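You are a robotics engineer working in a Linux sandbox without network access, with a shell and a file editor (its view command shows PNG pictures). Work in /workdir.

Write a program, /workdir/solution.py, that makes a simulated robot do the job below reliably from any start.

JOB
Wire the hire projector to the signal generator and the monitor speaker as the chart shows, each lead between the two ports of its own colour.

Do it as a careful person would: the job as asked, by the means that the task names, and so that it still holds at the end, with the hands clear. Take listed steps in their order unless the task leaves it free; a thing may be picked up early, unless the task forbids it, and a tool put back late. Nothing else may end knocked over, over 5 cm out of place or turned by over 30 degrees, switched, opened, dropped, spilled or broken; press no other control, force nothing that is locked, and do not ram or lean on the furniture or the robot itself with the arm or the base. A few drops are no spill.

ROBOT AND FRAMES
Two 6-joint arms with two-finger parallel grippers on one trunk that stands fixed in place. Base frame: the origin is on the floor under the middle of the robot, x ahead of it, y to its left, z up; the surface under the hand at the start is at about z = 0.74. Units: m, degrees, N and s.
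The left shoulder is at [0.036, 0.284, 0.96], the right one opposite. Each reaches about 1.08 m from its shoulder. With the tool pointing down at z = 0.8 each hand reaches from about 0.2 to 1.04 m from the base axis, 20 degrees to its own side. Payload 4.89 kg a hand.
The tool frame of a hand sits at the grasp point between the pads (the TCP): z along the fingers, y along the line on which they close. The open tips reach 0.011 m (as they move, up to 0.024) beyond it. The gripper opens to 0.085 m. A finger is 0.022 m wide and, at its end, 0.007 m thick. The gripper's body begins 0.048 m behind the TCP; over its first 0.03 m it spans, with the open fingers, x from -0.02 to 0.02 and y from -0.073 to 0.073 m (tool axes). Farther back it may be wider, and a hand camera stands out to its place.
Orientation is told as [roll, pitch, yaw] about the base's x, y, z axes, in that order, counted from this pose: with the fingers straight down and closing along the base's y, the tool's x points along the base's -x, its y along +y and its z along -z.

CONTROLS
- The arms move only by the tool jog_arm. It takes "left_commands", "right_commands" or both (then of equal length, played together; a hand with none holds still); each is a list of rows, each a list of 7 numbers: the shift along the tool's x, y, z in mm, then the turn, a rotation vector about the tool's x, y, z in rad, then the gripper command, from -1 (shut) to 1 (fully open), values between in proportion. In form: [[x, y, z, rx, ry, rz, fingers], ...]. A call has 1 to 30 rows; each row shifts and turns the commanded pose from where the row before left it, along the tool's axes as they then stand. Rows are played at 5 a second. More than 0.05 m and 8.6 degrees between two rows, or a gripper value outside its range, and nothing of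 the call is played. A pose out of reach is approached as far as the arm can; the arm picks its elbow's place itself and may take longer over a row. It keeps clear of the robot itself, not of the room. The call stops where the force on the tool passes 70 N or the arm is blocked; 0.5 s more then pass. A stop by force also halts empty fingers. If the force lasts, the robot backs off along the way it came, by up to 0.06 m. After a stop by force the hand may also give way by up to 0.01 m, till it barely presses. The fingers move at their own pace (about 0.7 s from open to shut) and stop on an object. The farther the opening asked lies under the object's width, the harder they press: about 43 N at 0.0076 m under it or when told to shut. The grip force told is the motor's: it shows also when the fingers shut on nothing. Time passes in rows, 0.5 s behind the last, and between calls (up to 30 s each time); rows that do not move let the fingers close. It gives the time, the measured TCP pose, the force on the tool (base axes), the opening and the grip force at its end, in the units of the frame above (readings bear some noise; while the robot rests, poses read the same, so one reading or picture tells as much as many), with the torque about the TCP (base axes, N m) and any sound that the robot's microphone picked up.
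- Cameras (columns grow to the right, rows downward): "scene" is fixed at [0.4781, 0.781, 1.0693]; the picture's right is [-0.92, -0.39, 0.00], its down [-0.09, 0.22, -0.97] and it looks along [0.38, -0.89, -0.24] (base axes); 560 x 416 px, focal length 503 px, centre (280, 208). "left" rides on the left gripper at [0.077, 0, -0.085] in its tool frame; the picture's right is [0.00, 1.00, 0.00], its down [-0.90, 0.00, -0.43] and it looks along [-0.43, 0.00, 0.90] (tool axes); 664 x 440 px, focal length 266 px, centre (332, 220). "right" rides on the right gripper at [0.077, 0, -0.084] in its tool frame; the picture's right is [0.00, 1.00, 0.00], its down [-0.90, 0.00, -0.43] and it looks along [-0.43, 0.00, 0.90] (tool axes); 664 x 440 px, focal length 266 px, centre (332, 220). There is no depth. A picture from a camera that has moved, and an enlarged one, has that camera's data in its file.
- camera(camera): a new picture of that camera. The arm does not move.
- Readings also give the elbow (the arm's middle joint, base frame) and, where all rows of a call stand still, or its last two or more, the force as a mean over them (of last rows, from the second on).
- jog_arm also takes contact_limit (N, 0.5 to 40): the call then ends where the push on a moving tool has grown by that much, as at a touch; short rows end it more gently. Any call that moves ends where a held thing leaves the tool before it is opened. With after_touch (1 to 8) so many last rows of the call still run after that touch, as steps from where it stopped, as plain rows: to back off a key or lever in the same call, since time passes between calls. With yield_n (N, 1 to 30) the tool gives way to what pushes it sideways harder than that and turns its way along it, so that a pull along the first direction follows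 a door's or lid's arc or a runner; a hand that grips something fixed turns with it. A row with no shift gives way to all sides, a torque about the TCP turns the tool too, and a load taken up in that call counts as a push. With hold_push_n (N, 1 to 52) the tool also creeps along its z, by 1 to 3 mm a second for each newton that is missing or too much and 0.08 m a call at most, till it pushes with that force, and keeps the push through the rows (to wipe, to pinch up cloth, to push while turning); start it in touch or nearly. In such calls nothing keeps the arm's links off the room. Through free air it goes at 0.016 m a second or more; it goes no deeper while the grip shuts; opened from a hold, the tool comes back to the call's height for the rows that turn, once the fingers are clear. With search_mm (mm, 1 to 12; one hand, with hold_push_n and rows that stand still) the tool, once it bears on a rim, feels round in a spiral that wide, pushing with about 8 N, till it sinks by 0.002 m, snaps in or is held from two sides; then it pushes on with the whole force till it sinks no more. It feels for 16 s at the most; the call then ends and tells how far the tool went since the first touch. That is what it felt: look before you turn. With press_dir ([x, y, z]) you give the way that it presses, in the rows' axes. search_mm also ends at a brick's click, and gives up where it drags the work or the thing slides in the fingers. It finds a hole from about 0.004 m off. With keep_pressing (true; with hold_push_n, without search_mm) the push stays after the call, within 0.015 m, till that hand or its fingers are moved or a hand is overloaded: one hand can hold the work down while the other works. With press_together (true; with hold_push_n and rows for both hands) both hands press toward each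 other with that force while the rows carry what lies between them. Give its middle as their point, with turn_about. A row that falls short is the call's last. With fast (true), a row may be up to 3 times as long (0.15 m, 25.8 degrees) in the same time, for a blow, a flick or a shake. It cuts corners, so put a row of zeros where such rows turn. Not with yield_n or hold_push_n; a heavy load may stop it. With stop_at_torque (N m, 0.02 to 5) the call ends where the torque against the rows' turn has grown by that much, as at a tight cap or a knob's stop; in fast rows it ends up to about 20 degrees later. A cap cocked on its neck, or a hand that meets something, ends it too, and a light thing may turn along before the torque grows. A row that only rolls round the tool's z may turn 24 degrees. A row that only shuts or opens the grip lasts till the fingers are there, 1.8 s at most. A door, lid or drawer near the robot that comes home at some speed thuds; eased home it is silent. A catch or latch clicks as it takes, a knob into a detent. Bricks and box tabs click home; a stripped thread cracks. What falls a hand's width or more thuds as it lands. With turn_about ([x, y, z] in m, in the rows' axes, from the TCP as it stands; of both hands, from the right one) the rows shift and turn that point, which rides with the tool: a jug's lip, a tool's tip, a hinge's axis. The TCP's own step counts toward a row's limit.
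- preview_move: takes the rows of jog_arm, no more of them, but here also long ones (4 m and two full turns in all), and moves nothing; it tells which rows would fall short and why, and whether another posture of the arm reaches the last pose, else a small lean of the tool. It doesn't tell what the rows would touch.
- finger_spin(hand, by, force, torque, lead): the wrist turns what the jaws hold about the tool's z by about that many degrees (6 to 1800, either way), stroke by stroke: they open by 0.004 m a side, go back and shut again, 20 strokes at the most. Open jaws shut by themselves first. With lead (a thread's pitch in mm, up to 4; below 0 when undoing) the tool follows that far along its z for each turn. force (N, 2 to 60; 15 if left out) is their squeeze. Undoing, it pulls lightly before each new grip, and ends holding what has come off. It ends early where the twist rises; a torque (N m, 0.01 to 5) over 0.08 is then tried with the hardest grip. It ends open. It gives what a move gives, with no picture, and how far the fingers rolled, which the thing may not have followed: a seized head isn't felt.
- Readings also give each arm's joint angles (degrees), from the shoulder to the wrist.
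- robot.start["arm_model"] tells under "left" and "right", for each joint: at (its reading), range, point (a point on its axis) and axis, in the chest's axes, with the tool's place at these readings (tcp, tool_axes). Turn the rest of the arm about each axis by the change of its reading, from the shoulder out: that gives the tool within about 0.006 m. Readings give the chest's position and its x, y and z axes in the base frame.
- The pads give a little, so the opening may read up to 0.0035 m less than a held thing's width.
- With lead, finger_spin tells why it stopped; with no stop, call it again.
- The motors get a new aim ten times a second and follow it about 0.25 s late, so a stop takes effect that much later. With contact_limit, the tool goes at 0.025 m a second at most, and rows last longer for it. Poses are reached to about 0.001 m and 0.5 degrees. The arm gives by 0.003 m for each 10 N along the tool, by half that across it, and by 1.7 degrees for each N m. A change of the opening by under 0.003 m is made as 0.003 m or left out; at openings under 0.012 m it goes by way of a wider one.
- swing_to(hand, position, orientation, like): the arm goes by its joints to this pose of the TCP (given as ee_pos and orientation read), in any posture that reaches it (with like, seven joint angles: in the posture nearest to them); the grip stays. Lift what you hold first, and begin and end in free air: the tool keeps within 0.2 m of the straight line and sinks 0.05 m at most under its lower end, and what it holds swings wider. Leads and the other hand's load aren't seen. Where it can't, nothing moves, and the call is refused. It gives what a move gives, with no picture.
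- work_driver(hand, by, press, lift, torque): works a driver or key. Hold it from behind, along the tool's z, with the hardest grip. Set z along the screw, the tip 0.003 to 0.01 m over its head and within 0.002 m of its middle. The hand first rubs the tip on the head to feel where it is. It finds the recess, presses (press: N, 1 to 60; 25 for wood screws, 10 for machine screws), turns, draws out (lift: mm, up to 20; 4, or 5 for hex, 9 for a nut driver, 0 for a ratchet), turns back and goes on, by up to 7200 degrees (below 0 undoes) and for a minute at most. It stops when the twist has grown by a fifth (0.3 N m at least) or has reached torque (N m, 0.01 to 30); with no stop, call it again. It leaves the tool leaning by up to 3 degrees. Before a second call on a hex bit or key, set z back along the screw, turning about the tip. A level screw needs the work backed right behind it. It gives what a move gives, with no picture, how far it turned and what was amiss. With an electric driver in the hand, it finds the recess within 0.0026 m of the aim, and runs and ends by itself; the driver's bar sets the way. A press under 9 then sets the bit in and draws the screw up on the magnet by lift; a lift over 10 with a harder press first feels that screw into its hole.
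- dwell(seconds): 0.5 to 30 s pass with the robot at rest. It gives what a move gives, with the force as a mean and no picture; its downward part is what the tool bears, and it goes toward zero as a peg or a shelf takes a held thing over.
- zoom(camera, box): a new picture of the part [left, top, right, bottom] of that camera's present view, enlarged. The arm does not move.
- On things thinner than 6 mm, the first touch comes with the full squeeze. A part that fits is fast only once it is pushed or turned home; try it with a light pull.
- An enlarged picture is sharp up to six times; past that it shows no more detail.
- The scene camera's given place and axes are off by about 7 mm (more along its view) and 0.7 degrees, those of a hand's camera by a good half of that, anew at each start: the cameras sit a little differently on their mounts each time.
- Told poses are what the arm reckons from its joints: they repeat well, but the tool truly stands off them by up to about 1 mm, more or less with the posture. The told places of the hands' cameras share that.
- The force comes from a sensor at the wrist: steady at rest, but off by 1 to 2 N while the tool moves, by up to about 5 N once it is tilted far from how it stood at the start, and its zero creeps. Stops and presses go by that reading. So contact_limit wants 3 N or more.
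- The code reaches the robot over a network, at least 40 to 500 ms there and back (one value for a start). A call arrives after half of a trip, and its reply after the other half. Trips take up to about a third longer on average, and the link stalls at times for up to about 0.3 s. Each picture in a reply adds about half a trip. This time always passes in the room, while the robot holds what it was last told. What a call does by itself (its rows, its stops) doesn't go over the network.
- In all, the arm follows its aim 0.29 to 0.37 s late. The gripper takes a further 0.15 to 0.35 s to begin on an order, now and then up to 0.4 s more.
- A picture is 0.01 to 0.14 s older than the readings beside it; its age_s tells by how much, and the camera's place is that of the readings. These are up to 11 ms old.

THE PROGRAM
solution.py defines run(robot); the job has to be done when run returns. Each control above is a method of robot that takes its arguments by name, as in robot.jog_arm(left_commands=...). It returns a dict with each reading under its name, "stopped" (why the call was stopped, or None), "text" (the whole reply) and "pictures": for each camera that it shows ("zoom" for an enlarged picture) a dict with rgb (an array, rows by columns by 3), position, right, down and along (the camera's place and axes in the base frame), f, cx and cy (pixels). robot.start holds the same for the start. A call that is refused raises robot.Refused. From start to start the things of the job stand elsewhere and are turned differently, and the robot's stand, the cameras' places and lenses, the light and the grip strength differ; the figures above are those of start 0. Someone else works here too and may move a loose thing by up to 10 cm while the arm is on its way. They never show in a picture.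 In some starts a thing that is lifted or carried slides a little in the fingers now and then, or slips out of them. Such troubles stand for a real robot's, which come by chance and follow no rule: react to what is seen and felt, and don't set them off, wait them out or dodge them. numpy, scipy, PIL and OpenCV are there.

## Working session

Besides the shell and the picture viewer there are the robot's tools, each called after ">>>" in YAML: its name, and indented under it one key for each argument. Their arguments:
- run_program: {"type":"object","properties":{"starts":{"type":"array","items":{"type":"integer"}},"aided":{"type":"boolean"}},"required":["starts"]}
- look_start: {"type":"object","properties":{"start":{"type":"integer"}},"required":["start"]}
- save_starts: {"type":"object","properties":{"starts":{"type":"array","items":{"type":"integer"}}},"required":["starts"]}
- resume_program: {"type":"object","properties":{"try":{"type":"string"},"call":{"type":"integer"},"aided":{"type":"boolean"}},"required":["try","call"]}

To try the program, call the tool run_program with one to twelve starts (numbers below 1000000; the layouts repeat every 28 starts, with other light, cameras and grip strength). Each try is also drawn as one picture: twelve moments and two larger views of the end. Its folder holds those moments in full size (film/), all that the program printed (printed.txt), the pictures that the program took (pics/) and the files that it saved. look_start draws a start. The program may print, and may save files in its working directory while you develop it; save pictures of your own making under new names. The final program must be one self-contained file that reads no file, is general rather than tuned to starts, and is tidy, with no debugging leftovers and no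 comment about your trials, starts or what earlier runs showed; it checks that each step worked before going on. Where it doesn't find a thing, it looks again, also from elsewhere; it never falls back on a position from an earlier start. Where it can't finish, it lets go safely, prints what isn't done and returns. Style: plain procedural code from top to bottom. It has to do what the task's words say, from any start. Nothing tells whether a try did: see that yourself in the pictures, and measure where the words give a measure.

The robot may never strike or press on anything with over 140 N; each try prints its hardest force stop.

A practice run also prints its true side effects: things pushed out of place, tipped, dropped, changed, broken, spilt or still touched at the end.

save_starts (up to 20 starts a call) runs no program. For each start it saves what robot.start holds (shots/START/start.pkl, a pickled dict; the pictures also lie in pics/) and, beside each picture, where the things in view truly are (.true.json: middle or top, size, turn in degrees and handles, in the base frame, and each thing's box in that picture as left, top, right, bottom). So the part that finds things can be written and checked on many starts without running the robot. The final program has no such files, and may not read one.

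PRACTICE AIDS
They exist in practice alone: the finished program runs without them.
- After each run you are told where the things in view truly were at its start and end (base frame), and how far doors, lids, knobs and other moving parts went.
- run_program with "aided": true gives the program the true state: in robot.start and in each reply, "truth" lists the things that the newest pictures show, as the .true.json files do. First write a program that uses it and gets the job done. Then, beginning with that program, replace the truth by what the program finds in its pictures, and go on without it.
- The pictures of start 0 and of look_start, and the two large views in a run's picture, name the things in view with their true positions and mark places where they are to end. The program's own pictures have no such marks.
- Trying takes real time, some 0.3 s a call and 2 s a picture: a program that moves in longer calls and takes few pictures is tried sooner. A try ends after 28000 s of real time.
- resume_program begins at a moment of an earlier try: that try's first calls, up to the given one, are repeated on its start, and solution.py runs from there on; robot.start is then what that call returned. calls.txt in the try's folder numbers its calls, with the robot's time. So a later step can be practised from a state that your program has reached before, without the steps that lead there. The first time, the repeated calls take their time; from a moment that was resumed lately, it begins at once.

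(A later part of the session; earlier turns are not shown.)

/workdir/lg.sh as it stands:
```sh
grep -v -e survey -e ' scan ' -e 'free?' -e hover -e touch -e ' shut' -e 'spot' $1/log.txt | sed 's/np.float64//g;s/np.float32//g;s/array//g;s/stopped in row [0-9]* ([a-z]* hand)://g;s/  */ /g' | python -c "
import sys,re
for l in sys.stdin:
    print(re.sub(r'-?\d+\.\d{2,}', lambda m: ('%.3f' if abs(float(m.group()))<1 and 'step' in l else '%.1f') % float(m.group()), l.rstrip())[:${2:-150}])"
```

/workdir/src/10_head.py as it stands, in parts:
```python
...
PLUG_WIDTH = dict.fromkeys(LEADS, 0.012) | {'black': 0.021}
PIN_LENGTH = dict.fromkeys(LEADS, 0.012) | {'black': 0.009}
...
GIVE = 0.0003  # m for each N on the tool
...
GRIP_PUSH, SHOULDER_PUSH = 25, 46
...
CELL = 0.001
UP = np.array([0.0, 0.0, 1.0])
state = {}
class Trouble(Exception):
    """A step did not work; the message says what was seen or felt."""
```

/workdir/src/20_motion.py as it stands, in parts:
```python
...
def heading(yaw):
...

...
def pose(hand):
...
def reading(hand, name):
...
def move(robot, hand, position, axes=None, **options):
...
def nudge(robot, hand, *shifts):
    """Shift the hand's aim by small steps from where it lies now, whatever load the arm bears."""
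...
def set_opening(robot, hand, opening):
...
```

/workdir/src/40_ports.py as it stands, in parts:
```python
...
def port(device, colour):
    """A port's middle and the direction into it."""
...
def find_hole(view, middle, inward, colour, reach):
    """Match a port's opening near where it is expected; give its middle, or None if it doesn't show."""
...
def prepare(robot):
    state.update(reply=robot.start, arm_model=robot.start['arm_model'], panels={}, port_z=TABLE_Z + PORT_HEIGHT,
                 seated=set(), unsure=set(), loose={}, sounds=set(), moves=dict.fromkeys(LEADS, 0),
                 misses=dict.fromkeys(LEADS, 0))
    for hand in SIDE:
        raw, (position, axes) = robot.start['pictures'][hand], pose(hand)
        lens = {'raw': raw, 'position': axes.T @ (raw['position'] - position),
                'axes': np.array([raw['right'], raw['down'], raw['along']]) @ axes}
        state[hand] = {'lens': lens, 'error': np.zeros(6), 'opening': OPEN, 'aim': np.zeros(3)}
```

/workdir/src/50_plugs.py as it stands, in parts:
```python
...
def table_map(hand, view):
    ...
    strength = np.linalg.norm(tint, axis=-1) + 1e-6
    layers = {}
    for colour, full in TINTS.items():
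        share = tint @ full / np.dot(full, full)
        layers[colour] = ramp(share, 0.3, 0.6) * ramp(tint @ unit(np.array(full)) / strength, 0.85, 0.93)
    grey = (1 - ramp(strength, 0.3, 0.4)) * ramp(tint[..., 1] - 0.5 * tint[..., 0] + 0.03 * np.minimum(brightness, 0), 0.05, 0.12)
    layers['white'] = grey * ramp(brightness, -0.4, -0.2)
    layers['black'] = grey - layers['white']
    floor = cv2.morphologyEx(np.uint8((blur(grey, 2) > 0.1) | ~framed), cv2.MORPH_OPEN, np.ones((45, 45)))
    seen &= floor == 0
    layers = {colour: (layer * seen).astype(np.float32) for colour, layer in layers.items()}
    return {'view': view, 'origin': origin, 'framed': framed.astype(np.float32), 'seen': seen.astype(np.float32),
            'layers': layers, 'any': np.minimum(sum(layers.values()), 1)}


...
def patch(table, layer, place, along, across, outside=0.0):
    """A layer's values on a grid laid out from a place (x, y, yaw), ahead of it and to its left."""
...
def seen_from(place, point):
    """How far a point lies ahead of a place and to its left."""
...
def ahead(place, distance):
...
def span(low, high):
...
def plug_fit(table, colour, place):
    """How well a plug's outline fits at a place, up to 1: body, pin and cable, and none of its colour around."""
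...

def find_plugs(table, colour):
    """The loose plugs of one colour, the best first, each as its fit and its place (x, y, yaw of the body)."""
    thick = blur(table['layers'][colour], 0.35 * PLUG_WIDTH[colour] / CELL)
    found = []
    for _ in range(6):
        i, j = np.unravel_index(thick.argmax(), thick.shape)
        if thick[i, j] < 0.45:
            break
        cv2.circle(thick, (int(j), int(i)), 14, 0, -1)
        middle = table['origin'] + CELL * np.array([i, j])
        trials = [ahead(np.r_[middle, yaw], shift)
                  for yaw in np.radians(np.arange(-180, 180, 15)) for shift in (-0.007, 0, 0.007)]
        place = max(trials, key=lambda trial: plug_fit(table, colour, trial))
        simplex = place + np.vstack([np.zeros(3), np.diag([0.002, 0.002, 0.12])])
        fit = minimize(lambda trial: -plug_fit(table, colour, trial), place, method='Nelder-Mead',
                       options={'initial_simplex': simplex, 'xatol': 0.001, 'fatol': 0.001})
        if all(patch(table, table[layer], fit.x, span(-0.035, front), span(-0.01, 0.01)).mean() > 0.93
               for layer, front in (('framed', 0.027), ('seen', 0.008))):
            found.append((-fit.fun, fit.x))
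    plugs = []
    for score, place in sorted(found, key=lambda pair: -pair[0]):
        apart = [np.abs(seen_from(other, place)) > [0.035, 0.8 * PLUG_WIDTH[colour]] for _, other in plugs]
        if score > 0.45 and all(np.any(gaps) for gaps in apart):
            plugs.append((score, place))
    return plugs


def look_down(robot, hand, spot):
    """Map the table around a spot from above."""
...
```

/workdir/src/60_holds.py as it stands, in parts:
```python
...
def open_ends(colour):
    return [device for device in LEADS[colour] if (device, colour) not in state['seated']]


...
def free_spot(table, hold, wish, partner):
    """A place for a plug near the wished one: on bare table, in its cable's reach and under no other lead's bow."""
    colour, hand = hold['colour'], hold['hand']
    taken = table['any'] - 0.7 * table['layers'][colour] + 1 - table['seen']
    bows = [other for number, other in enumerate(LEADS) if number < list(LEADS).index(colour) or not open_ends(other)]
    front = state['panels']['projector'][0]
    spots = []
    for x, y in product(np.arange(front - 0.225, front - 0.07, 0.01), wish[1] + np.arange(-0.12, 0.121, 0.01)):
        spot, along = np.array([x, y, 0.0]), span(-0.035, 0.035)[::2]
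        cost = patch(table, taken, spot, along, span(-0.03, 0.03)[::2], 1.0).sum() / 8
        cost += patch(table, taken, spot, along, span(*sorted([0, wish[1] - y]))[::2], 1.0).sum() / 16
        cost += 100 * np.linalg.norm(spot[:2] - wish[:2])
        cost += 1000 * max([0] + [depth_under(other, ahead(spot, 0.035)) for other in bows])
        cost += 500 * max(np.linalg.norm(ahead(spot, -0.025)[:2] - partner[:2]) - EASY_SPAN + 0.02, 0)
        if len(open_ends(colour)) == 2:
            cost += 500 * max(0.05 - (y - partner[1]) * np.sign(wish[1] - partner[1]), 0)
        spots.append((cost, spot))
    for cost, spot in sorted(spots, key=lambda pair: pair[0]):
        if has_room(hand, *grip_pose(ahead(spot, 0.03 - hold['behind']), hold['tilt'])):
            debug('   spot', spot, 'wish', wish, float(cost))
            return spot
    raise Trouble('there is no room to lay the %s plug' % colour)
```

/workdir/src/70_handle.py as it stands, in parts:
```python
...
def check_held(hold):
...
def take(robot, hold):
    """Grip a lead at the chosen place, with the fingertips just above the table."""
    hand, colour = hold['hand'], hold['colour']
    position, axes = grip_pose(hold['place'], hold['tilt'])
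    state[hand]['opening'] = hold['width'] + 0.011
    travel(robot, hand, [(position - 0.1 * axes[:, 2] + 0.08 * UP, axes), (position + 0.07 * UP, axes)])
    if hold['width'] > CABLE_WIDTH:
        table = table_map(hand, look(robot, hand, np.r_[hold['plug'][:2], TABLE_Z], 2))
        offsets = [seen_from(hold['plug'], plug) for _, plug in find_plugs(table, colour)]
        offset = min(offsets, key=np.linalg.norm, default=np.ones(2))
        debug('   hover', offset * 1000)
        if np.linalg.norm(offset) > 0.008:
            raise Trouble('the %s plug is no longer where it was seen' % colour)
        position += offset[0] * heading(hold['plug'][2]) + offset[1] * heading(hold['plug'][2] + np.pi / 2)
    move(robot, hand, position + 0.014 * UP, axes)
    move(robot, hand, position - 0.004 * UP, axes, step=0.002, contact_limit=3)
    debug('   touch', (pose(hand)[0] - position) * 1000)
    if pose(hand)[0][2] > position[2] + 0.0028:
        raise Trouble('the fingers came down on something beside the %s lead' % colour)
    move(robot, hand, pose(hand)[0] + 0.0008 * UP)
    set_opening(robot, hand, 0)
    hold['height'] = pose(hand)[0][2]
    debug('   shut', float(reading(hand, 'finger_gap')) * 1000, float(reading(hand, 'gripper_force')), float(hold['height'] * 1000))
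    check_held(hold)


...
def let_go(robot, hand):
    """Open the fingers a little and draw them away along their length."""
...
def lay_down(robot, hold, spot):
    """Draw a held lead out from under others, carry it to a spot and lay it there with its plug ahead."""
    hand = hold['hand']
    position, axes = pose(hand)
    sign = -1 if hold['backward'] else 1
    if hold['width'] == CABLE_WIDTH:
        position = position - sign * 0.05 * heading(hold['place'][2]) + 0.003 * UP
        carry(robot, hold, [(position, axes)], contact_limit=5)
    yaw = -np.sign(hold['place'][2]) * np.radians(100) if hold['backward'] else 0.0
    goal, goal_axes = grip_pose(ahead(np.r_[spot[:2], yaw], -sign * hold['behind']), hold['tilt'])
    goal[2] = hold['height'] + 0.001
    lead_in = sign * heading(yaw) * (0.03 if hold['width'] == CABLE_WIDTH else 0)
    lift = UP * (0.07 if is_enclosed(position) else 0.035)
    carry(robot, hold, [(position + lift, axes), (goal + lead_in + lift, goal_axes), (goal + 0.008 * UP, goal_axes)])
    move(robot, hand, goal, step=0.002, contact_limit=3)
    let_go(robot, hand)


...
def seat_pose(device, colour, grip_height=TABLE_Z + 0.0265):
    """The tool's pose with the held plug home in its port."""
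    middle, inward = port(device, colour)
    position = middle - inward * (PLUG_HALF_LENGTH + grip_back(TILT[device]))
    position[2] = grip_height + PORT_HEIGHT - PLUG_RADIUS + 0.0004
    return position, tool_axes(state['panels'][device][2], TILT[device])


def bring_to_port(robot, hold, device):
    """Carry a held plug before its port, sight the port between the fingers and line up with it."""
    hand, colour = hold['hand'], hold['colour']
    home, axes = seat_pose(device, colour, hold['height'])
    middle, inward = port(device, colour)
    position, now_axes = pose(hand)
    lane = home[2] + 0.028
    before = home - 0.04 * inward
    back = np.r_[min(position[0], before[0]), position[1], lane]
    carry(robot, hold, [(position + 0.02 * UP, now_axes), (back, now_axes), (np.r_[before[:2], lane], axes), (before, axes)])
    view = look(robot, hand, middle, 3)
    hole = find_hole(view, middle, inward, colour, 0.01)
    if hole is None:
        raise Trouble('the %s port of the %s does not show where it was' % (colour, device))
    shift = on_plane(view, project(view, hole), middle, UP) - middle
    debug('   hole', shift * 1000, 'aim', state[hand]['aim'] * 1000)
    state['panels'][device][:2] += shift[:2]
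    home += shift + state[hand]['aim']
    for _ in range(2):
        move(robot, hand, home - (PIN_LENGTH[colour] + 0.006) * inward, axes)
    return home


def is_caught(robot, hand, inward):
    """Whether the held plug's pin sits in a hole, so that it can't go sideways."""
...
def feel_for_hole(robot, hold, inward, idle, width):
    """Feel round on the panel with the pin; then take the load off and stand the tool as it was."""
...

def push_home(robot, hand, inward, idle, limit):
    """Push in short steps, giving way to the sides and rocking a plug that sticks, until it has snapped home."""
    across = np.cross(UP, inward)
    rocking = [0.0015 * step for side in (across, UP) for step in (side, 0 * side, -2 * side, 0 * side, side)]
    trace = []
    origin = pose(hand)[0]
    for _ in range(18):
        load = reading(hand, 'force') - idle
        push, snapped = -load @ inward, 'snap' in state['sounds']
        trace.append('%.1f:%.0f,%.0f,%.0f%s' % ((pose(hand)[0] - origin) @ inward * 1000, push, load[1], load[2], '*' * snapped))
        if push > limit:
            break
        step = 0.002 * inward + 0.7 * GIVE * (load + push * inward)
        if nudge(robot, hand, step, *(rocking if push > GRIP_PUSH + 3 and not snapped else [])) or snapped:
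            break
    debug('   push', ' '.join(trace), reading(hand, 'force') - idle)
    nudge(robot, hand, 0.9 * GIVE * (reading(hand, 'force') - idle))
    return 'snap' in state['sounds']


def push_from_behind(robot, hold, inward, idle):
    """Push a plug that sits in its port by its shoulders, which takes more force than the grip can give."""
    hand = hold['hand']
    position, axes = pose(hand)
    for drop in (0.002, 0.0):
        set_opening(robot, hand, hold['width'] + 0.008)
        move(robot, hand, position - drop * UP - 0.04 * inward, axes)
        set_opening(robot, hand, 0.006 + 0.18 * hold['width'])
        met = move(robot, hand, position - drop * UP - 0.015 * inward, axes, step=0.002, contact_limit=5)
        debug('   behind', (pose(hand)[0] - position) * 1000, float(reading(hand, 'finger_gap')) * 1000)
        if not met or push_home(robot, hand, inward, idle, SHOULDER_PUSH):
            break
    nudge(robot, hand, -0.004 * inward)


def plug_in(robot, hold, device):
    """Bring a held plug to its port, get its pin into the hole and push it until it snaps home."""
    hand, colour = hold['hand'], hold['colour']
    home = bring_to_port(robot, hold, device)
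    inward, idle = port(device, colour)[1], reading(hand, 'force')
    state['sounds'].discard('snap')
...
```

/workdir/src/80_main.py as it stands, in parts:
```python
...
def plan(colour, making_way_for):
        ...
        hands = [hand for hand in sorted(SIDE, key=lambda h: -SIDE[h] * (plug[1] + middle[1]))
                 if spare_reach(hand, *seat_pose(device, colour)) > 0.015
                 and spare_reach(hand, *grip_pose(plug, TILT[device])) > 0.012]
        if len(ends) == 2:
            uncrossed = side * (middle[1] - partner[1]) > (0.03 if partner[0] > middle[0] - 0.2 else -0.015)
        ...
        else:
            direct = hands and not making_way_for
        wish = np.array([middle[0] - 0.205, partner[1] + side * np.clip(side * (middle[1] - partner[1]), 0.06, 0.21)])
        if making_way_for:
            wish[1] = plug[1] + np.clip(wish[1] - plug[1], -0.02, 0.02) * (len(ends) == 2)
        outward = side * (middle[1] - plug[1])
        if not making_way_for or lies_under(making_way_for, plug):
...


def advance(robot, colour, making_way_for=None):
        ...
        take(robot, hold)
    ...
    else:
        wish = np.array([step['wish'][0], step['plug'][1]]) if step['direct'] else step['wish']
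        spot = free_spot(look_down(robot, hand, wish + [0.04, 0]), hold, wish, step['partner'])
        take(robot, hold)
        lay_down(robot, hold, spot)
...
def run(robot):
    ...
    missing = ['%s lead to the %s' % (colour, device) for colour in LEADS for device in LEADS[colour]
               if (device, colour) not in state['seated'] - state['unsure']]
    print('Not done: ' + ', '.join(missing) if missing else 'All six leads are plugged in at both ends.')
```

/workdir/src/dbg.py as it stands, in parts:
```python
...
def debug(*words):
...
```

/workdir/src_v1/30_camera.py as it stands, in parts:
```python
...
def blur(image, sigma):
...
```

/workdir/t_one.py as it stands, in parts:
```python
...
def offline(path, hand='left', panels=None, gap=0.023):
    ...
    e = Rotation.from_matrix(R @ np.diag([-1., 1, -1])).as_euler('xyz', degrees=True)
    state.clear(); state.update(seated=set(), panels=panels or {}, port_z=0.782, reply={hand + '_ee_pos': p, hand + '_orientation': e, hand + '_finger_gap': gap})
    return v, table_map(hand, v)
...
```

View /workdir/v/a.png

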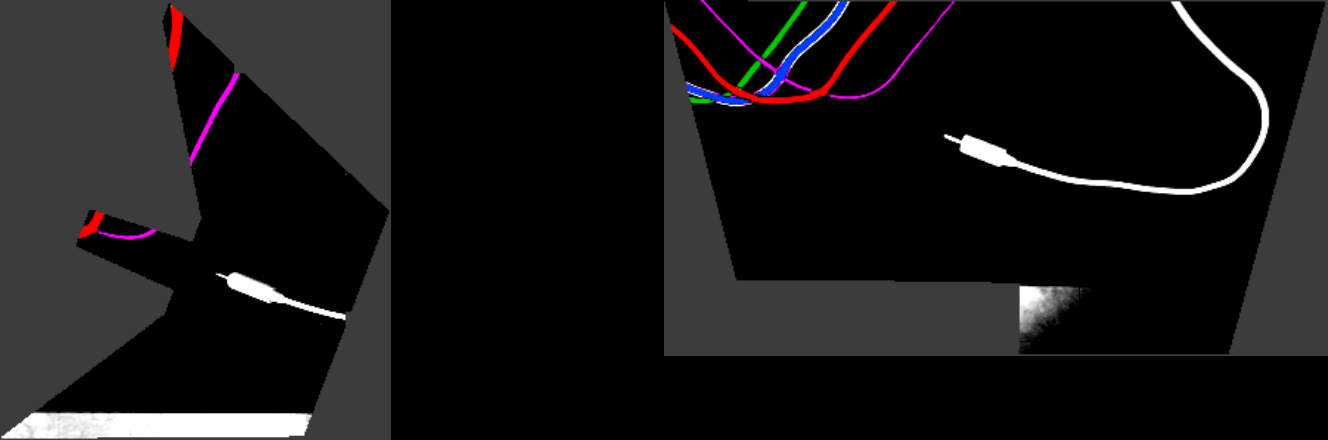

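```bash
cd /workdir; cp -r src src_v2; python - <<'E'
import re
def sub(f, a, b):
    s = open('src/' + f).read(); assert s.count(a) == 1, (f, a, s.count(a)); open('src/' + f, 'w').write(s.replace(a, b))
# finder
sub('50_plugs.py', """    floor = cv2.morphologyEx(np.uint8((blur(grey, 2) > 0.1) | ~framed), cv2.MORPH_OPEN, np.ones((45, 45)))
    seen &= floor == 0
""", """    not_table = np.pad(np.uint8((blur(grey, 2) > 0.1) | ~framed), 45, constant_values=1)
    seen &= cv2.morphologyEx(not_table, cv2.MORPH_OPEN, np.ones((45, 45)))[45:-45, 45:-45] == 0
""")
s = open('src/50_plugs.py').read()
a, b = s.index('def find_plugs'), s.index('    plugs = []\n    for score, place in sorted')
s = s[:a] + '''def fit_plug(table, colour, trials):
    """Refine the best of some trial places; give the fit and the place (x, y, yaw of the body)."""
    place = max(trials, key=lambda trial: plug_fit(table, colour, trial))
    simplex = place + np.vstack([np.zeros(3), np.diag([0.002, 0.002, 0.12])])
    fit = minimize(lambda trial: -plug_fit(table, colour, trial), place, method='Nelder-Mead',
                   options={'initial_simplex': simplex, 'xatol': 0.001, 'fatol': 0.001})
    return -fit.fun, fit.x


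def find_plugs(table, colour):
    """The loose plugs of one colour, the best first, each as its fit and its place."""
    thick = blur(table['layers'][colour], 0.35 * PLUG_WIDTH[colour] / CELL)
    found = []
    for _ in range(10):
        i, j = np.unravel_index(thick.argmax(), thick.shape)
        if thick[i, j] < 0.45:
            break
        cv2.circle(thick, (int(j), int(i)), 14, 0, -1)
        middle = table['origin'] + CELL * np.array([i, j])
        score, place = fit_plug(table, colour, [ahead(np.r_[middle, yaw], shift) for shift in (-0.007, 0, 0.007)
                                                for yaw in np.radians(np.arange(-180, 180, 15))])
        if all(patch(table, table[layer], place, span(-0.035, front), span(-0.01, 0.01)).mean() > 0.93
               for layer, front in (('framed', 0.027), ('seen', 0.008))):
            found.append((score, place))
''' + s[b:]
open('src/50_plugs.py', 'w').write(s)
sub('70_handle.py', """        offsets = [seen_from(hold['plug'], plug) for _, plug in find_plugs(table, colour)]
        offset = min(offsets, key=np.linalg.norm, default=np.ones(2))
        debug('   hover', offset * 1000)
        if np.linalg.norm(offset) > 0.008:
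            raise Trouble('the %s plug is no longer where it was seen' % colour)
        position += offset[0] * heading(hold['plug'][2]) + offset[1] * heading(hold['plug'][2] + np.pi / 2)
""", """        shifts = product((-0.004, 0, 0.004), (-0.004, 0, 0.004), [0])
        score, plug = fit_plug(table, colour, [hold['plug'] + shift for shift in shifts])
        debug('   hover', float(score), seen_from(hold['plug'], plug) * 1000, float(np.degrees(plug[2] - hold['plug'][2])))
        if score < 0.4 or np.linalg.norm((plug - hold['plug']) / [0.008, 0.008, 0.3]) > 1:
            raise Trouble('the %s plug is no longer where it was seen' % colour)
        position[:2] += (plug - hold['plug'])[:2]
""")
# laying down
sub('60_holds.py', """        spot, along = np.array([x, y, 0.0]), span(-0.035, 0.035)[::2]
        cost = patch(table, taken, spot, along, span(-0.03, 0.03)[::2], 1.0).sum() / 8
        cost += patch(table, taken, spot, along, span(*sorted([0, wish[1] - y]))[::2], 1.0).sum() / 16
""", """        spot, along = np.array([x, y, np.clip(5 * (y - partner[1]), -0.8, 0.8)]), span(-0.035, 0.035)[::2]
        cost = patch(table, taken, spot, along, span(-0.03, 0.03)[::2], 1.0).sum() / 8
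        cost += patch(table, taken, (x, y, 0), along, span(*sorted([0, wish[1] - y]))[::2], 1.0).sum() / 16
""")
sub('60_holds.py', '''    """A place for a plug near the wished one: on bare table, in its cable's reach and under no other lead's bow."""''',
 '''    """A place for a plug near the wished one: on bare table, in its cable's reach and under no other lead's bow.

    It heads away from the lead's other end, so that the cable doesn't spring when it is let go.
    """''')
sub('70_handle.py', "np.radians(100) if hold['backward'] else 0.0", "np.radians(100) if hold['backward'] else spot[2]")
sub('80_main.py', """        wish = np.array([middle[0] - 0.205, partner[1] + side * np.clip(side * (middle[1] - partner[1]), 0.06, 0.21)])
        if making_way_for:
            wish[1] = plug[1] + np.clip(wish[1] - plug[1], -0.02, 0.02) * (len(ends) == 2)
""", """        apart = side * ((plug if direct or making_way_for else middle)[1] - partner[1])
        wish = np.array([middle[0] - 0.205, partner[1] + side * np.clip(apart, 0.07 if len(ends) == 2 else 0.11, 0.21)])
""")
sub('80_main.py', """        wish = np.array([step['wish'][0], step['plug'][1]]) if step['direct'] else step['wish']
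        spot = free_spot(look_down(robot, hand, wish + [0.04, 0]), hold, wish, step['partner'])
""", """        spot = free_spot(look_down(robot, hand, step['wish'] + [0.04, 0]), hold, step['wish'], step['partner'])
""")
sub('80_main.py', "state['seated'] - state['unsure']]", "state['seated']]")
sub('40_ports.py', "seated=set(), unsure=set(), ", "seated=set(), ")
sub('40_ports.py', "'aim': np.zeros(3)}", "'aim': 0.0}")
s = open('src/70_handle.py').read()
s = s.replace("PLUG_RADIUS + 0.0004", "PLUG_RADIUS + 0.0001").replace("find_hole(view, middle, inward, colour, 0.01)", "find_hole(view, middle, inward, colour, 0.013)")
s = s.replace("home += shift + state[hand]['aim']", "home += shift + state[hand]['aim'] * np.cross(UP, inward)")
s = s.replace("""    for _ in range(2):
        move(robot, hand, home - (PIN_LENGTH[colour] + 0.006) * inward, axes)
    return home
""", """    return home, axes
""")
s = s[:s.index('def push_home')] + '''def push_home(robot, hand, inward, idle, limit):
    """Push in short steps, giving way to the side and rocking a plug that sticks, until it has snapped home."""
    across = np.cross(UP, inward)
    rocking = [0.0015 * step for side in (across, UP) for step in (side, 0 * side, -2 * side, 0 * side, side)]
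    trace = []
    origin = pose(hand)[0]
    for _ in range(16):
        load = reading(hand, 'force') - idle
        push, snapped = -load @ inward, 'snap' in state['sounds']
        trace.append('%.1f:%.0f,%.0f,%.0f%s' % ((pose(hand)[0] - origin) @ inward * 1000, push, load[1], load[2], '*' * snapped))
        if push > limit:
            break
        step = 0.002 * inward + 0.7 * GIVE * (load @ across) * across
        if nudge(robot, hand, step, *(rocking if push > GRIP_PUSH + 3 and not snapped else [])) or snapped:
            break
    debug('   push', ' '.join(trace), reading(hand, 'force') - idle)
    nudge(robot, hand, 0.9 * GIVE * (reading(hand, 'force') - idle))
    return 'snap' in state['sounds']


def insert(robot, hold, home, axes, inward):
    """Get a held plug's pin into the hole and push it as far as the grip allows; give the force without a load."""
    hand, colour = hold['hand'], hold['colour']
    for _ in range(2):
        move(robot, hand, home - (PIN_LENGTH[colour] + 0.006) * inward, axes)
    idle = reading(hand, 'force')
    move(robot, hand, home + 0.005 * inward, step=0.002, contact_limit=4)
    debug('   met', (pose(hand)[0] - home) * 1000, reading(hand, 'force') - idle)
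    for width in (0, 5, 9, 9):
        if width:
            feel_for_hole(robot, hold, inward, idle, width)
            check_held(hold)
        if is_caught(robot, hand, inward):
            if push_home(robot, hand, inward, idle, GRIP_PUSH):
                return idle
            nudge(robot, hand, -0.002 * inward)
            if is_caught(robot, hand, inward):
                return idle
    raise Trouble('the %s plug does not find its hole' % colour)


def push_from_behind(robot, hold, home, axes, inward, idle):
    """Push a plug that sits in its port by its shoulders, which takes more force than the grip can give."""
    hand = hold['hand']
    set_opening(robot, hand, hold['width'] + 0.008)
    move(robot, hand, home - 0.002 * UP - 0.044 * inward, axes)
    set_opening(robot, hand, 0.006 + 0.18 * hold['width'])
    met = move(robot, hand, home - 0.002 * UP - 0.01 * inward, axes, step=0.002, contact_limit=5)
    debug('   behind', (pose(hand)[0] - home) * 1000, float(reading(hand, 'finger_gap')) * 1000)
    if not met:
        raise Trouble('the %s plug was not felt in its port' % hold['colour'])
    push_home(robot, hand, inward, idle, SHOULDER_PUSH)
    nudge(robot, hand, -0.004 * inward)


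def is_fast(robot, hold, home, axes, inward):
    """From behind a plug in its port, grip it again and try it with a pull, which draws it out if it isn't home."""
    hand = hold['hand']
    grip = home + ((pose(hand)[0] - home) @ inward + 0.026) * inward
    set_opening(robot, hand, hold['width'] + 0.008)
    move(robot, hand, grip, axes, step=0.004, contact_limit=8)
    set_opening(robot, hand, 0)
    check_held(hold)
    fast = move(robot, hand, grip - 0.014 * inward, step=0.002, contact_limit=10)
    debug('   pull', bool(fast), (grip - home) * 1000, (pose(hand)[0] - home) * 1000, reading(hand, 'force'))
    if fast:
        move(robot, hand, grip)
    return bool(fast)


def plug_in(robot, hold, device):
    """Bring a held plug to its port and push it until it snaps home."""
    hand, colour = hold['hand'], hold['colour']
    home, axes = bring_to_port(robot, hold, device)
    inward = port(device, colour)[1]
    across = np.cross(UP, inward)
    state['sounds'].discard('snap')
    for _ in range(3):
        idle = insert(robot, hold, home, axes, inward)
        debug('   home', colour, device, hand, state['sounds'], (pose(hand)[0] - home) * 1000, reading(hand, 'orientation'))
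        aside = (pose(hand)[0] - home) @ across
        state[hand]['aim'] += 0.6 * np.clip(aside, -0.0015, 0.0015)
        home = home + aside * across
        if 'snap' not in state['sounds']:
            push_from_behind(robot, hold, home, axes, inward, idle)
        if 'snap' in state['sounds'] or is_fast(robot, hold, home, axes, inward):
            state['seated'].add((device, colour))
            let_go(robot, hand)
            return
    raise Trouble('the %s plug does not snap into the %s' % (colour, device))
'''
open('src/70_handle.py', 'w').write(s)
E
sh build.sh; python t_one.py 017_start43:78; python t_find.py 2 | tail -5
```

```text
black []
blue []
green []
red []
white [(array([ 0.687, -0.025,  1.205]), np.float64(0.84))]
orange []
white 116 [[0.63, 0.71, 0.85, 0.89, 0.91], [-2.87, -2.41, -1.08, 0.63, 1.98], [-1.96, -1.24, 0.29, 1.79, 2.47], [-1.62, -0.96, 0.22, 1.85, 2.12]]
orange 101 [[0.52, 0.69, 0.86, 0.91, 0.92], [0.0, 0.0, 0.0, 0.0, 0.0], [0.0, 0.0, 0.0, 0.0, 0.0], [0.0, 0.0, 0.0, 0.0, 0.0]]
bad 1 [(54, 3, 'green', np.float32(0.56), array([ 0.749,  0.072, -3.21 ]))]
miss []
low [(47, 'orange', np.float32(0.52)), (32, 'green', np.float32(0.55)), (34, 'white', np.float32(0.63)), (35, 'black', np.float32(0.63)), (33, 'orange', np.float32(0.65)), (42, 'orange', np.float32(0.66)), (42, 'red', np.float32(0.67)), (46, 'white', np.float32(0.67)), (42, 'orange', np.float32(0.68)), (33, 'orange', np.float32(0.68)), (37, 'white', np.float32(0.68)), (33, 'orange', np.float32(0.69)), (33, 'black', np.float32(0.69)), (54, 'black', np.float32(0.69)), (53, 'orange', np.float32(0.69))]
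```

>>> run_program:
  starts: [29,31,32,39,40,42,47,53]

```text
start 29: the program ran to its end; ended at 637 s after 449 calls; force stops 0; side effects: none; picture: runs/018_start29/film.png
truly, at the start (base frame, m): green lead middle [0.714, 0.051, 0.743]; green plug middle [0.833, 0.037, 0.746], turned -111.0 degrees; green plug middle [0.812, -0.019, 0.746], turned -111.0 degrees; blue lead middle [0.649, 0.305, 0.743]; blue plug middle [0.768, 0.291, 0.746], turned -111.0 degrees; blue plug middle [0.747, 0.235, 0.746], turned -111.0 degrees; red lead middle [0.684, -0.092, 0.743]; red plug middle [0.803, -0.107, 0.746], turned -112.0 degrees; red plug middle [0.781, -0.163, 0.746], turned -112.0 degrees; black lead middle [0.696, 0.19, 0.743]; black plug middle [0.814, 0.197, 0.746], turned -101.0 degrees; black plug middle [0.802, 0.138, 0.746], turned -101.0 degrees; white lead middle [0.705, -0.281, 0.744]; white plug middle [0.819, -0.249, 0.746], turned -92.0 degrees; white plug middle [0.817, -0.309, 0.746], turned -92.0 degrees; orange lead middle [0.631, -0.282, 0.743]
truly, at the end (base frame, m): green lead middle [0.771, 0.172, 0.761]; green plug middle [0.868, 0.29, 0.782], turned -92.0 degrees; green plug middle [0.868, 0.054, 0.782], turned -90.0 degrees; blue lead middle [0.769, 0.142, 0.764]; blue plug middle [0.867, 0.258, 0.782], turned -92.0 degrees; blue plug middle [0.868, 0.022, 0.782], turned -90.0 degrees; red lead middle [0.768, 0.109, 0.764]; red plug middle [0.865, 0.226, 0.782], turned -92.0 degrees; red plug middle [0.868, -0.01, 0.782], turned -91.0 degrees; black lead middle [0.769, 0.069, 0.762]; black plug middle [0.861, 0.186, 0.782], turned -91.0 degrees; black plug middle [0.865, -0.05, 0.782], turned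 -91.0 degrees; white lead middle [0.776, 0.006, 0.767]; white plug middle [0.862, 0.144, 0.782], turned -92.0 degrees; white plug middle [0.868, -0.126, 0.782], turned -90.0 degrees; orange lead middle [0.757, -0.235, 0.762]
All six leads are plugged in at both ends.

start 31: the program ran to its end; ended at 1020 s after 597 calls; force stops 0; side effects: none; picture: runs/018_start31/film.png
truly, at the start (base frame, m): green lead middle [0.69, -0.003, 0.744]; green plug middle [0.809, 0.009, 0.746], turned -94.0 degrees; green plug middle [0.8, -0.049, 0.746], turned -99.0 degrees; blue lead middle [0.659, 0.18, 0.743]; blue plug middle [0.76, 0.245, 0.746], turned -72.0 degrees; blue plug middle [0.779, 0.188, 0.746], turned -72.0 degrees; red lead middle [0.704, -0.184, 0.743]; red plug middle [0.815, -0.137, 0.746], turned -82.0 degrees; red plug middle [0.824, -0.197, 0.746], turned -82.0 degrees; black lead middle [0.672, 0.05, 0.744]; black plug middle [0.756, 0.134, 0.746], turned -62.0 degrees; black plug middle [0.785, 0.08, 0.746], turned -59.0 degrees; white lead middle [0.635, -0.28, 0.743]; white plug middle [0.742, -0.224, 0.746], turned -77.0 degrees; white plug middle [0.755, -0.283, 0.746], turned -77.0 degrees; orange lead middle [0.686, -0.36, 0.743]
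truly, at the end (base frame, m): green lead middle [0.773, 0.12, 0.761]; green plug middle [0.869, 0.245, 0.782], turned -89.0 degrees; green plug middle [0.868, 0.004, 0.782], turned -91.0 degrees; blue lead middle [0.773, 0.101, 0.765]; blue plug middle [0.869, 0.213, 0.782], turned -90.0 degrees; blue plug middle [0.868, -0.028, 0.782], turned -90.0 degrees; red lead middle [0.771, 0.061, 0.763]; red plug middle [0.869, 0.181, 0.782], turned -90.0 degrees; red plug middle [0.868, -0.06, 0.782], turned -90.0 degrees; black lead middle [0.82, 0.032, 0.779]; black plug middle [0.866, -0.1, 0.782], turned -92.0 degrees; black plug middle [0.866, 0.141, 0.782], turned -89.0 degrees; white lead middle [0.779, -0.038, 0.767]; white plug middle [0.869, 0.098, 0.782], turned -90.0 degrees; white plug middle [0.869, -0.176, 0.782], turned -91.0 degrees; orange lead middle [0.758, -0.285, 0.762]
Looking again, because a plug was heard to pop out
Looking again, because carrying the red lead ended early: stopped in row 9 (left hand): the held thing left the tool; the commanded pose is now the measured one
All six leads are plugged in at both ends.

start 32: the program ran to its end; ended at 755 s after 534 calls; force stops 0; side effects: none; picture: runs/018_start32/film.png
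truly, at the start (base frame, m): green lead middle [0.716, 0.019, 0.743]; green plug middle [0.822, 0.075, 0.746], turned -77.0 degrees; green plug middle [0.836, 0.017, 0.746], turned -77.0 degrees; blue lead middle [0.69, 0.249, 0.743]; blue plug middle [0.781, 0.327, 0.746], turned -64.0 degrees; blue plug middle [0.808, 0.273, 0.746], turned -64.0 degrees; red lead middle [0.67, -0.073, 0.743]; red plug middle [0.79, -0.07, 0.746], turned -103.0 degrees; red plug middle [0.777, -0.129, 0.746], turned -103.0 degrees; black lead middle [0.642, 0.038, 0.744]; black plug middle [0.719, 0.128, 0.746], turned -56.0 degrees; black plug middle [0.753, 0.078, 0.746], turned -54.0 degrees; white lead middle [0.697, -0.204, 0.743]; white plug middle [0.815, -0.225, 0.746], turned -115.0 degrees; white plug middle [0.789, -0.28, 0.746], turned -115.0 degrees; orange lead middle [0.849, -0.372, 0.743]
truly, at the end (base frame, m): green lead middle [0.77, 0.174, 0.761]; green plug middle [0.863, 0.295, 0.782], turned -90.0 degrees; green plug middle [0.869, 0.054, 0.782], turned -91.0 degrees; blue lead middle [0.769, 0.143, 0.763]; blue plug middle [0.863, 0.263, 0.782], turned -90.0 degrees; blue plug middle [0.869, 0.022, 0.782], turned -91.0 degrees; red lead middle [0.768, 0.11, 0.764]; red plug middle [0.863, 0.231, 0.782], turned -90.0 degrees; red plug middle [0.869, -0.01, 0.782], turned -90.0 degrees; black lead middle [0.768, 0.069, 0.762]; black plug middle [0.86, 0.191, 0.782], turned -88.0 degrees; black plug middle [0.866, -0.05, 0.782], turned -91.0 degrees; white lead middle [0.776, 0.011, 0.767]; white plug middle [0.862, 0.148, 0.782], turned -90.0 degrees; white plug middle [0.868, -0.126, 0.782], turned -90.0 degrees; orange lead middle [0.849, -0.372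, 0.743]
Not done: orange lead to the projector, orange lead to the speaker

start 39: the program ran to its end; ended at 850 s after 548 calls; force stops 0; side effects: none; picture: runs/018_start39/film.png
truly, at the start (base frame, m): green lead middle [0.722, -0.021, 0.743]; green plug middle [0.838, 0.009, 0.746], turned -90.0 degrees; green plug middle [0.837, -0.051, 0.746], turned -90.0 degrees; blue lead middle [0.673, 0.271, 0.743]; blue plug middle [0.776, 0.333, 0.746], turned -71.0 degrees; blue plug middle [0.793, 0.276, 0.746], turned -75.0 degrees; red lead middle [0.696, -0.16, 0.743]; red plug middle [0.795, -0.093, 0.746], turned -70.0 degrees; red plug middle [0.816, -0.149, 0.746], turned -70.0 degrees; black lead middle [0.694, 0.177, 0.743]; black plug middle [0.807, 0.15, 0.746], turned -118.0 degrees; black plug middle [0.781, 0.096, 0.746], turned -119.0 degrees; white lead middle [0.676, -0.26, 0.743]; white plug middle [0.777, -0.195, 0.746], turned -72.0 degrees; white plug middle [0.796, -0.252, 0.746], turned -72.0 degrees; orange lead middle [0.66, -0.4, 0.743]
truly, at the end (base frame, m): green lead middle [0.765, 0.167, 0.764]; green plug middle [0.859, 0.285, 0.782], turned -89.0 degrees; green plug middle [0.868, 0.054, 0.782], turned -90.0 degrees; blue lead middle [0.765, 0.136, 0.762]; blue plug middle [0.86, 0.253, 0.782], turned -88.0 degrees; blue plug middle [0.868, 0.022, 0.782], turned -90.0 degrees; red lead middle [0.765, 0.104, 0.764]; red plug middle [0.86, 0.221, 0.782], turned -89.0 degrees; red plug middle [0.868, -0.01, 0.782], turned -91.0 degrees; black lead middle [0.766, 0.064, 0.761]; black plug middle [0.859, 0.181, 0.782], turned -88.0 degrees; black plug middle [0.866, -0.05, 0.782], turned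 -91.0 degrees; white lead middle [0.773, 0.005, 0.767]; white plug middle [0.862, 0.139, 0.782], turned -89.0 degrees; white plug middle [0.869, -0.126, 0.782], turned -91.0 degrees; orange lead middle [0.756, -0.237, 0.762]
Looking again, because carrying the red lead ended early: stopped in row 7 (left hand): the held thing left the tool; the commanded pose is now the measured one
All six leads are plugged in at both ends.

start 40: the program ran to its end; ended at 784 s after 540 calls; force stops 0; side effects: none; picture: runs/018_start40/film.png
truly, at the start (base frame, m): green lead middle [0.687, -0.041, 0.743]; green plug middle [0.787, 0.027, 0.746], turned -70.0 degrees; green plug middle [0.807, -0.03, 0.746], turned -70.0 degrees; blue lead middle [0.647, 0.268, 0.743]; blue plug middle [0.767, 0.261, 0.746], turned -108.0 degrees; blue plug middle [0.749, 0.204, 0.746], turned -108.0 degrees; red lead middle [0.716, -0.185, 0.744]; red plug middle [0.797, -0.095, 0.746], turned -58.0 degrees; red plug middle [0.83, -0.145, 0.746], turned -57.0 degrees; black lead middle [0.664, 0.111, 0.743]; black plug middle [0.779, 0.138, 0.746], turned -92.0 degrees; black plug middle [0.777, 0.078, 0.746], turned -92.0 degrees; white lead middle [0.688, -0.19, 0.745]; white plug middle [0.807, -0.208, 0.746], turned -113.0 degrees; white plug middle [0.782, -0.264, 0.746], turned -115.0 degrees; orange lead middle [0.653, -0.343, 0.743]
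truly, at the end (base frame, m): green lead middle [0.765, 0.171, 0.764]; green plug middle [0.858, 0.291, 0.782], turned -88.0 degrees; green plug middle [0.869, 0.056, 0.782], turned -91.0 degrees; blue lead middle [0.765, 0.139, 0.761]; blue plug middle [0.859, 0.259, 0.782], turned -88.0 degrees; blue plug middle [0.868, 0.024, 0.782], turned -91.0 degrees; red lead middle [0.764, 0.106, 0.764]; red plug middle [0.86, 0.227, 0.782], turned -88.0 degrees; red plug middle [0.868, -0.008, 0.782], turned -91.0 degrees; black lead middle [0.766, 0.069, 0.762]; black plug middle [0.858, 0.187, 0.782], turned -88.0 degrees; black plug middle [0.864, -0.048, 0.782], turned -92.0 degrees; white lead middle [0.773, 0.014, 0.767]; white plug middle [0.862, 0.144, 0.782], turned -89.0 degrees; white plug middle [0.866, -0.124, 0.782], turned -91.0 degrees; orange lead middle [0.756, -0.235, 0.762]
Looking again, because a plug was heard to pop out
All six leads are plugged in at both ends.

start 42: the program ran to its end; ended at 924 s after 635 calls; force stops 0; side effects: none; picture: runs/018_start42/film.png
truly, at the start (base frame, m): green lead middle [0.715, 0.079, 0.743]; green plug middle [0.834, 0.058, 0.746], turned -115.0 degrees; green plug middle [0.808, 0.004, 0.746], turned -115.0 degrees; blue lead middle [0.683, 0.254, 0.744]; blue plug middle [0.802, 0.291, 0.746], turned -86.0 degrees; blue plug middle [0.796, 0.232, 0.746], turned -85.0 degrees; red lead middle [0.677, -0.149, 0.743]; red plug middle [0.785, -0.095, 0.746], turned -78.0 degrees; red plug middle [0.797, -0.154, 0.746], turned -78.0 degrees; black lead middle [0.663, 0.198, 0.744]; black plug middle [0.779, 0.187, 0.746], turned -108.0 degrees; black plug middle [0.76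, 0.132, 0.746], turned -110.0 degrees; white lead middle [0.665, -0.266, 0.743]; white plug middle [0.776, -0.234, 0.746], turned -94.0 degrees; white plug middle [0.786, -0.295, 0.746], turned -89.0 degrees; orange lead middle [0.589, -0.287, 0.742]
truly, at the end (base frame, m): green lead middle [0.771, 0.172, 0.764]; green plug middle [0.868, 0.294, 0.782], turned -89.0 degrees; green plug middle [0.869, 0.054, 0.782], turned -91.0 degrees; blue lead middle [0.758, 0.196, 0.757]; blue plug middle [0.868, 0.262, 0.782], turned -89.0 degrees; blue plug middle [0.851, 0.214, 0.749], turned -57.0 degrees; red lead middle [0.77, 0.11, 0.765]; red plug middle [0.869, 0.23, 0.782], turned -90.0 degrees; red plug middle [0.869, -0.01, 0.782], turned -91.0 degrees; black lead middle [0.772, 0.075, 0.763]; black plug middle [0.866, 0.19, 0.782], turned -90.0 degrees; black plug middle [0.866, -0.05, 0.782], turned -91.0 degrees; white lead middle [0.779, 0.009, 0.768]; white plug middle [0.869, 0.147, 0.782], turned -90.0 degrees; white plug middle [0.869, -0.126, 0.782], turned -91.0 degrees; orange lead middle [0.758, -0.235, 0.762]
Not done: blue lead to the projector

start 47: the program ran to its end; ended at 1262 s after 789 calls; force stops 2, the hardest at 98 N; side effects: set speaker tipped; set speaker was pushed out of place; picture: runs/018_start47/film.png
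truly, at the start (base frame, m): green lead middle [0.686, -0.049, 0.743]; green plug middle [0.8, -0.012, 0.746], turned -86.0 degrees; green plug middle [0.804, -0.072, 0.746], turned -86.0 degrees; blue lead middle [0.682, 0.223, 0.743]; blue plug middle [0.8, 0.249, 0.746], turned -92.0 degrees; blue plug middle [0.797, 0.189, 0.746], turned -92.0 degrees; red lead middle [0.686, -0.218, 0.743]; red plug middle [0.785, -0.15, 0.746], turned -67.0 degrees; red plug middle [0.807, -0.206, 0.746], turned -70.0 degrees; black lead middle [0.634, 0.061, 0.743]; black plug middle [0.741, 0.11, 0.746], turned -80.0 degrees; black plug middle [0.751, 0.051, 0.746], turned -80.0 degrees; white lead middle [0.698, -0.351, 0.745]; white plug middle [0.803, -0.296, 0.746], turned 121.0 degrees; white plug middle [0.807, -0.356, 0.746], turned 82.0 degrees; orange lead middle [0.791, -0.436, 0.743]
truly, at the end (base frame, m): green lead middle [0.772, 0.123, 0.761]; green plug middle [0.868, 0.244, 0.782], turned -90.0 degrees; green plug middle [0.868, 0.004, 0.782], turned -90.0 degrees; blue lead middle [0.771, 0.093, 0.764]; blue plug middle [0.868, 0.212, 0.782], turned -90.0 degrees; blue plug middle [0.868, -0.028, 0.782], turned -90.0 degrees; red lead middle [0.77, 0.06, 0.764]; red plug middle [0.868, 0.18, 0.782], turned -90.0 degrees; red plug middle [0.868, -0.06, 0.782], turned -90.0 degrees; black lead middle [0.771, 0.021, 0.762]; black plug middle [0.866, 0.14, 0.782], turned -90.0 degrees; black plug middle [0.866, -0.1, 0.782], turned -91.0 degrees; white lead middle [0.779, -0.04, 0.768]; white plug middle [0.868, 0.097, 0.782], turned -89.0 degrees; white plug middle [0.869, -0.177, 0.782], turned -90.0 degrees; orange lead middle [0.685, -0.383, 0.745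]
Looking again, because the fingers came down on something beside the orange lead
Looking again, because the fingers came down on something beside the orange lead
Looking again, because the fingers came down on something beside the orange lead
Looking again, because the orange port of the speaker does not show where it was
Looking again, because the fingers came down on something beside the orange lead
Looking again, because the orange port of the speaker does not show where it was
Looking again, because the orange plug does not find its hole
Not done: orange lead to the projector, orange lead to the speaker

start 53: the program ran to its end; ended at 990 s after 645 calls; force stops 0; side effects: none; picture: runs/018_start53/film.png
truly, at the start (base frame, m): green lead middle [0.678, 0.078, 0.743]; green plug middle [0.785, 0.133, 0.746], turned -78.0 degrees; green plug middle [0.798, 0.074, 0.746], turned -78.0 degrees; blue lead middle [0.698, 0.368, 0.745]; blue plug middle [0.797, 0.409, 0.746], turned 119.0 degrees; blue plug middle [0.817, 0.36, 0.746], turned 82.0 degrees; red lead middle [0.711, -0.027, 0.743]; red plug middle [0.83, -0.014, 0.746], turned -98.0 degrees; red plug middle [0.822, -0.073, 0.746], turned -98.0 degrees; black lead middle [0.703, 0.276, 0.745]; black plug middle [0.81, 0.225, 0.746], turned 70.0 degrees; black plug middle [0.765, 0.194, 0.746], turned 28.0 degrees; white lead middle [0.691, -0.141, 0.743]; white plug middle [0.81, -0.149, 0.746], turned -109.0 degrees; white plug middle [0.791, -0.206, 0.746], turned -109.0 degrees; orange lead middle [0.703, -0.362, 0.743]
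truly, at the end (base frame, m): green lead middle [0.769, 0.275, 0.763]; green plug middle [0.86, 0.4, 0.782], turned -87.0 degrees; green plug middle [0.869, 0.154, 0.782], turned -91.0 degrees; blue lead middle [0.728, 0.357, 0.756]; blue plug middle [0.862, 0.368, 0.782], turned 93.0 degrees; blue plug middle [0.643, 0.289, 0.746], turned -105.0 degrees; red lead middle [0.77, 0.211, 0.763]; red plug middle [0.863, 0.336, 0.782], turned -87.0 degrees; red plug middle [0.869, 0.09, 0.782], turned -91.0 degrees; black lead middle [0.793, 0.171, 0.769]; black plug middle [0.863, 0.296, 0.782], turned 94.0 degrees; black plug middle [0.866, 0.05, 0.782], turned 88.0 degrees; white lead middle [0.78, 0.113, 0.767]; white plug middle [0.868, 0.253, 0.782], turned -87.0 degrees; white plug middle [0.869, -0.026, 0.782], turned -91.0 degrees; orange lead middle [0.758, -0.139, 0.762]
Not done: blue lead to the projector
```

```bash
cd /workdir; cat > st.sh <<'E'
sh lg.sh runs/$1 200 | grep -v -e inspect -e ' probe' -e ' met ' -e ' hole ' | grep -v 'push.*\*' | grep -v "home.*snap" | grep -v 'follow.* 1.0 ' | sed 's/(//g;s/)//g;s/None//;s/False/F/g;s/True/T/g' | cut -c1-${2:-130}
E
for s in 32 47; do echo == $s; sh st.sh 018_start$s | awk '/orange/{f=1} f'; done; grep -a scan runs/018_start32/log.txt | tail -1 | cut -c1-300
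```

```text
== 32
[611 p88] step orange  [ 0.961, -0.413, -0.562], 'projector', F None
[617 p89] follow generator 0.9 [1.4 0. 0. ] 0
[627 p91] follow projector 0.9 [ 1.4 -0.7 0. ] 0
[633 p93] follow speaker 0.7 [ 6.7 -0.7 0. ] 0
[674 p105] step orange  [ 0.961, -0.413, -0.580], 'projector', F None
[680 p106] follow generator 0.9 [0. 0. 0.] 0
[689 p108] follow projector 0.9 [0. 0. 0.] 0
[694 p110] follow speaker 0.7 [0. 0.7 0. ] 0
[733 p122] step orange  [ 0.960, -0.413, -0.566], 'projector', F None
[740 p123] follow generator 0.9 [0. 0. 0.] 0
[748 p125] follow projector 0.9 [-0.7 0. 0. ] 0
[752 p127] follow speaker 0.8 [13.2 82.4 0. ] 0
== 47
[579 p75] step orange  [ 0.908, -0.451, -0.381], 'projector', F None
[598 p80] follow speaker 0.3 [ -82.6 -104.6 0. ] 8.3
[602 p82] step orange  [ 0.813 , -0.502, -1.6], 'projector', F 'right', 0.004, 0.040, F
[612 p83] TROUBLE the fingers came down on something beside the orange lead
[634 p88] follow speaker 0.4 [-95.8 -89.5 0. ] 23.4
[638 p90] step orange  [ 0.852, -0.516, -1.0 ], 'projector', F 'right', 0.012, 0.008, F
[642 p91] STOP the force on the tool passed its limit at 98 N the readings are from after the stop; the commanded pose is
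[646 p92] STOP the force on the tool passed its limit at 82 N the readings are from after the stop; the commanded pose is
[648 p92] TROUBLE the fingers came down on something beside the orange lead
[668 p97] follow speaker 0.4 [-94.2 -91.1 0. ] 23.4
[673 p99] step orange  [ 0.851, -0.516 , -1.0], 'projector', F 'right', 0.004, 0.050, F
[681 p100] TROUBLE the fingers came down on something beside the orange lead
[705 p105] follow speaker 0.4 [-95.3 -90.7 0. ] 23.4
[710 p107] step orange  [ 0.852, -0.516 , -1.0], 'projector', F 'right', 0.004, 0.065, F
[739 p110] step orange  [ 0.821, -0.525, -0.362], 'speaker', T 'right', 0.012, 0.011, F
[752 p112] TROUBLE the orange port of the speaker does not show where it was
[785 p117] follow speaker 0.1 [ -2.3 108.7 0. ] 13.8
[816 p126] step orange  [ 0.688, -0.320, 0.959], 'speaker', T 'right', 0.004, 0.055, F
[824 p127] TROUBLE the fingers came down on something beside the orange lead
[849 p132] follow speaker 0.1 [ -1.6 109.4 0. ] 14.4
[884 p141] step orange  [ 0.688, -0.320, 0.967], 'speaker', T 'right', 0.004, 0.055, F
[912 p144] step orange  [ 0.695, -0.395, -0.418], 'speaker', T 'right', 0.012, 0.011, F
[924 p146] TROUBLE the orange port of the speaker does not show where it was
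[957 p151] follow speaker 0.1 [ -3. 108.7 0. ] 13.8
[990 p160] step orange  [ 0.681, -0.298, 0.831 ], 'speaker', T 'right', 0.012, 0.011, F
[1024 p162] search [79.8 0.4 0.1] [-0.8 -0.2 0.2] [ 0.3 -23.9 -0.2] set
[1042 p162] search [80.2 0.8 -0.4] [-0.2 0.3 0.1] [ 0.3 -23.9 -0.2] set
[1059 p162] search [80. 0.1 -0.1] [-0.8 0.3 0.4] [ 0.3 -23.9 -0.2] set
[1064 p162] TROUBLE the orange plug does not find its hole
[1111 p167] follow speaker 0.9 [-87. 46.4 0. ] 0
[1184 p188] follow speaker 0.8 [-78. 0.7 0. ] -9.6
[1260 p209] follow speaker 0.9 [-12. 0. 0.] 0
[731 p121] scan 11 {'black': [], 'blue': [], 'green': [], 'red': [], 'white': [], 'orange': [[0.873, 0.96, -0.413, -0.581], [0.823, 0.926, -0.462, -0.617]]}
```

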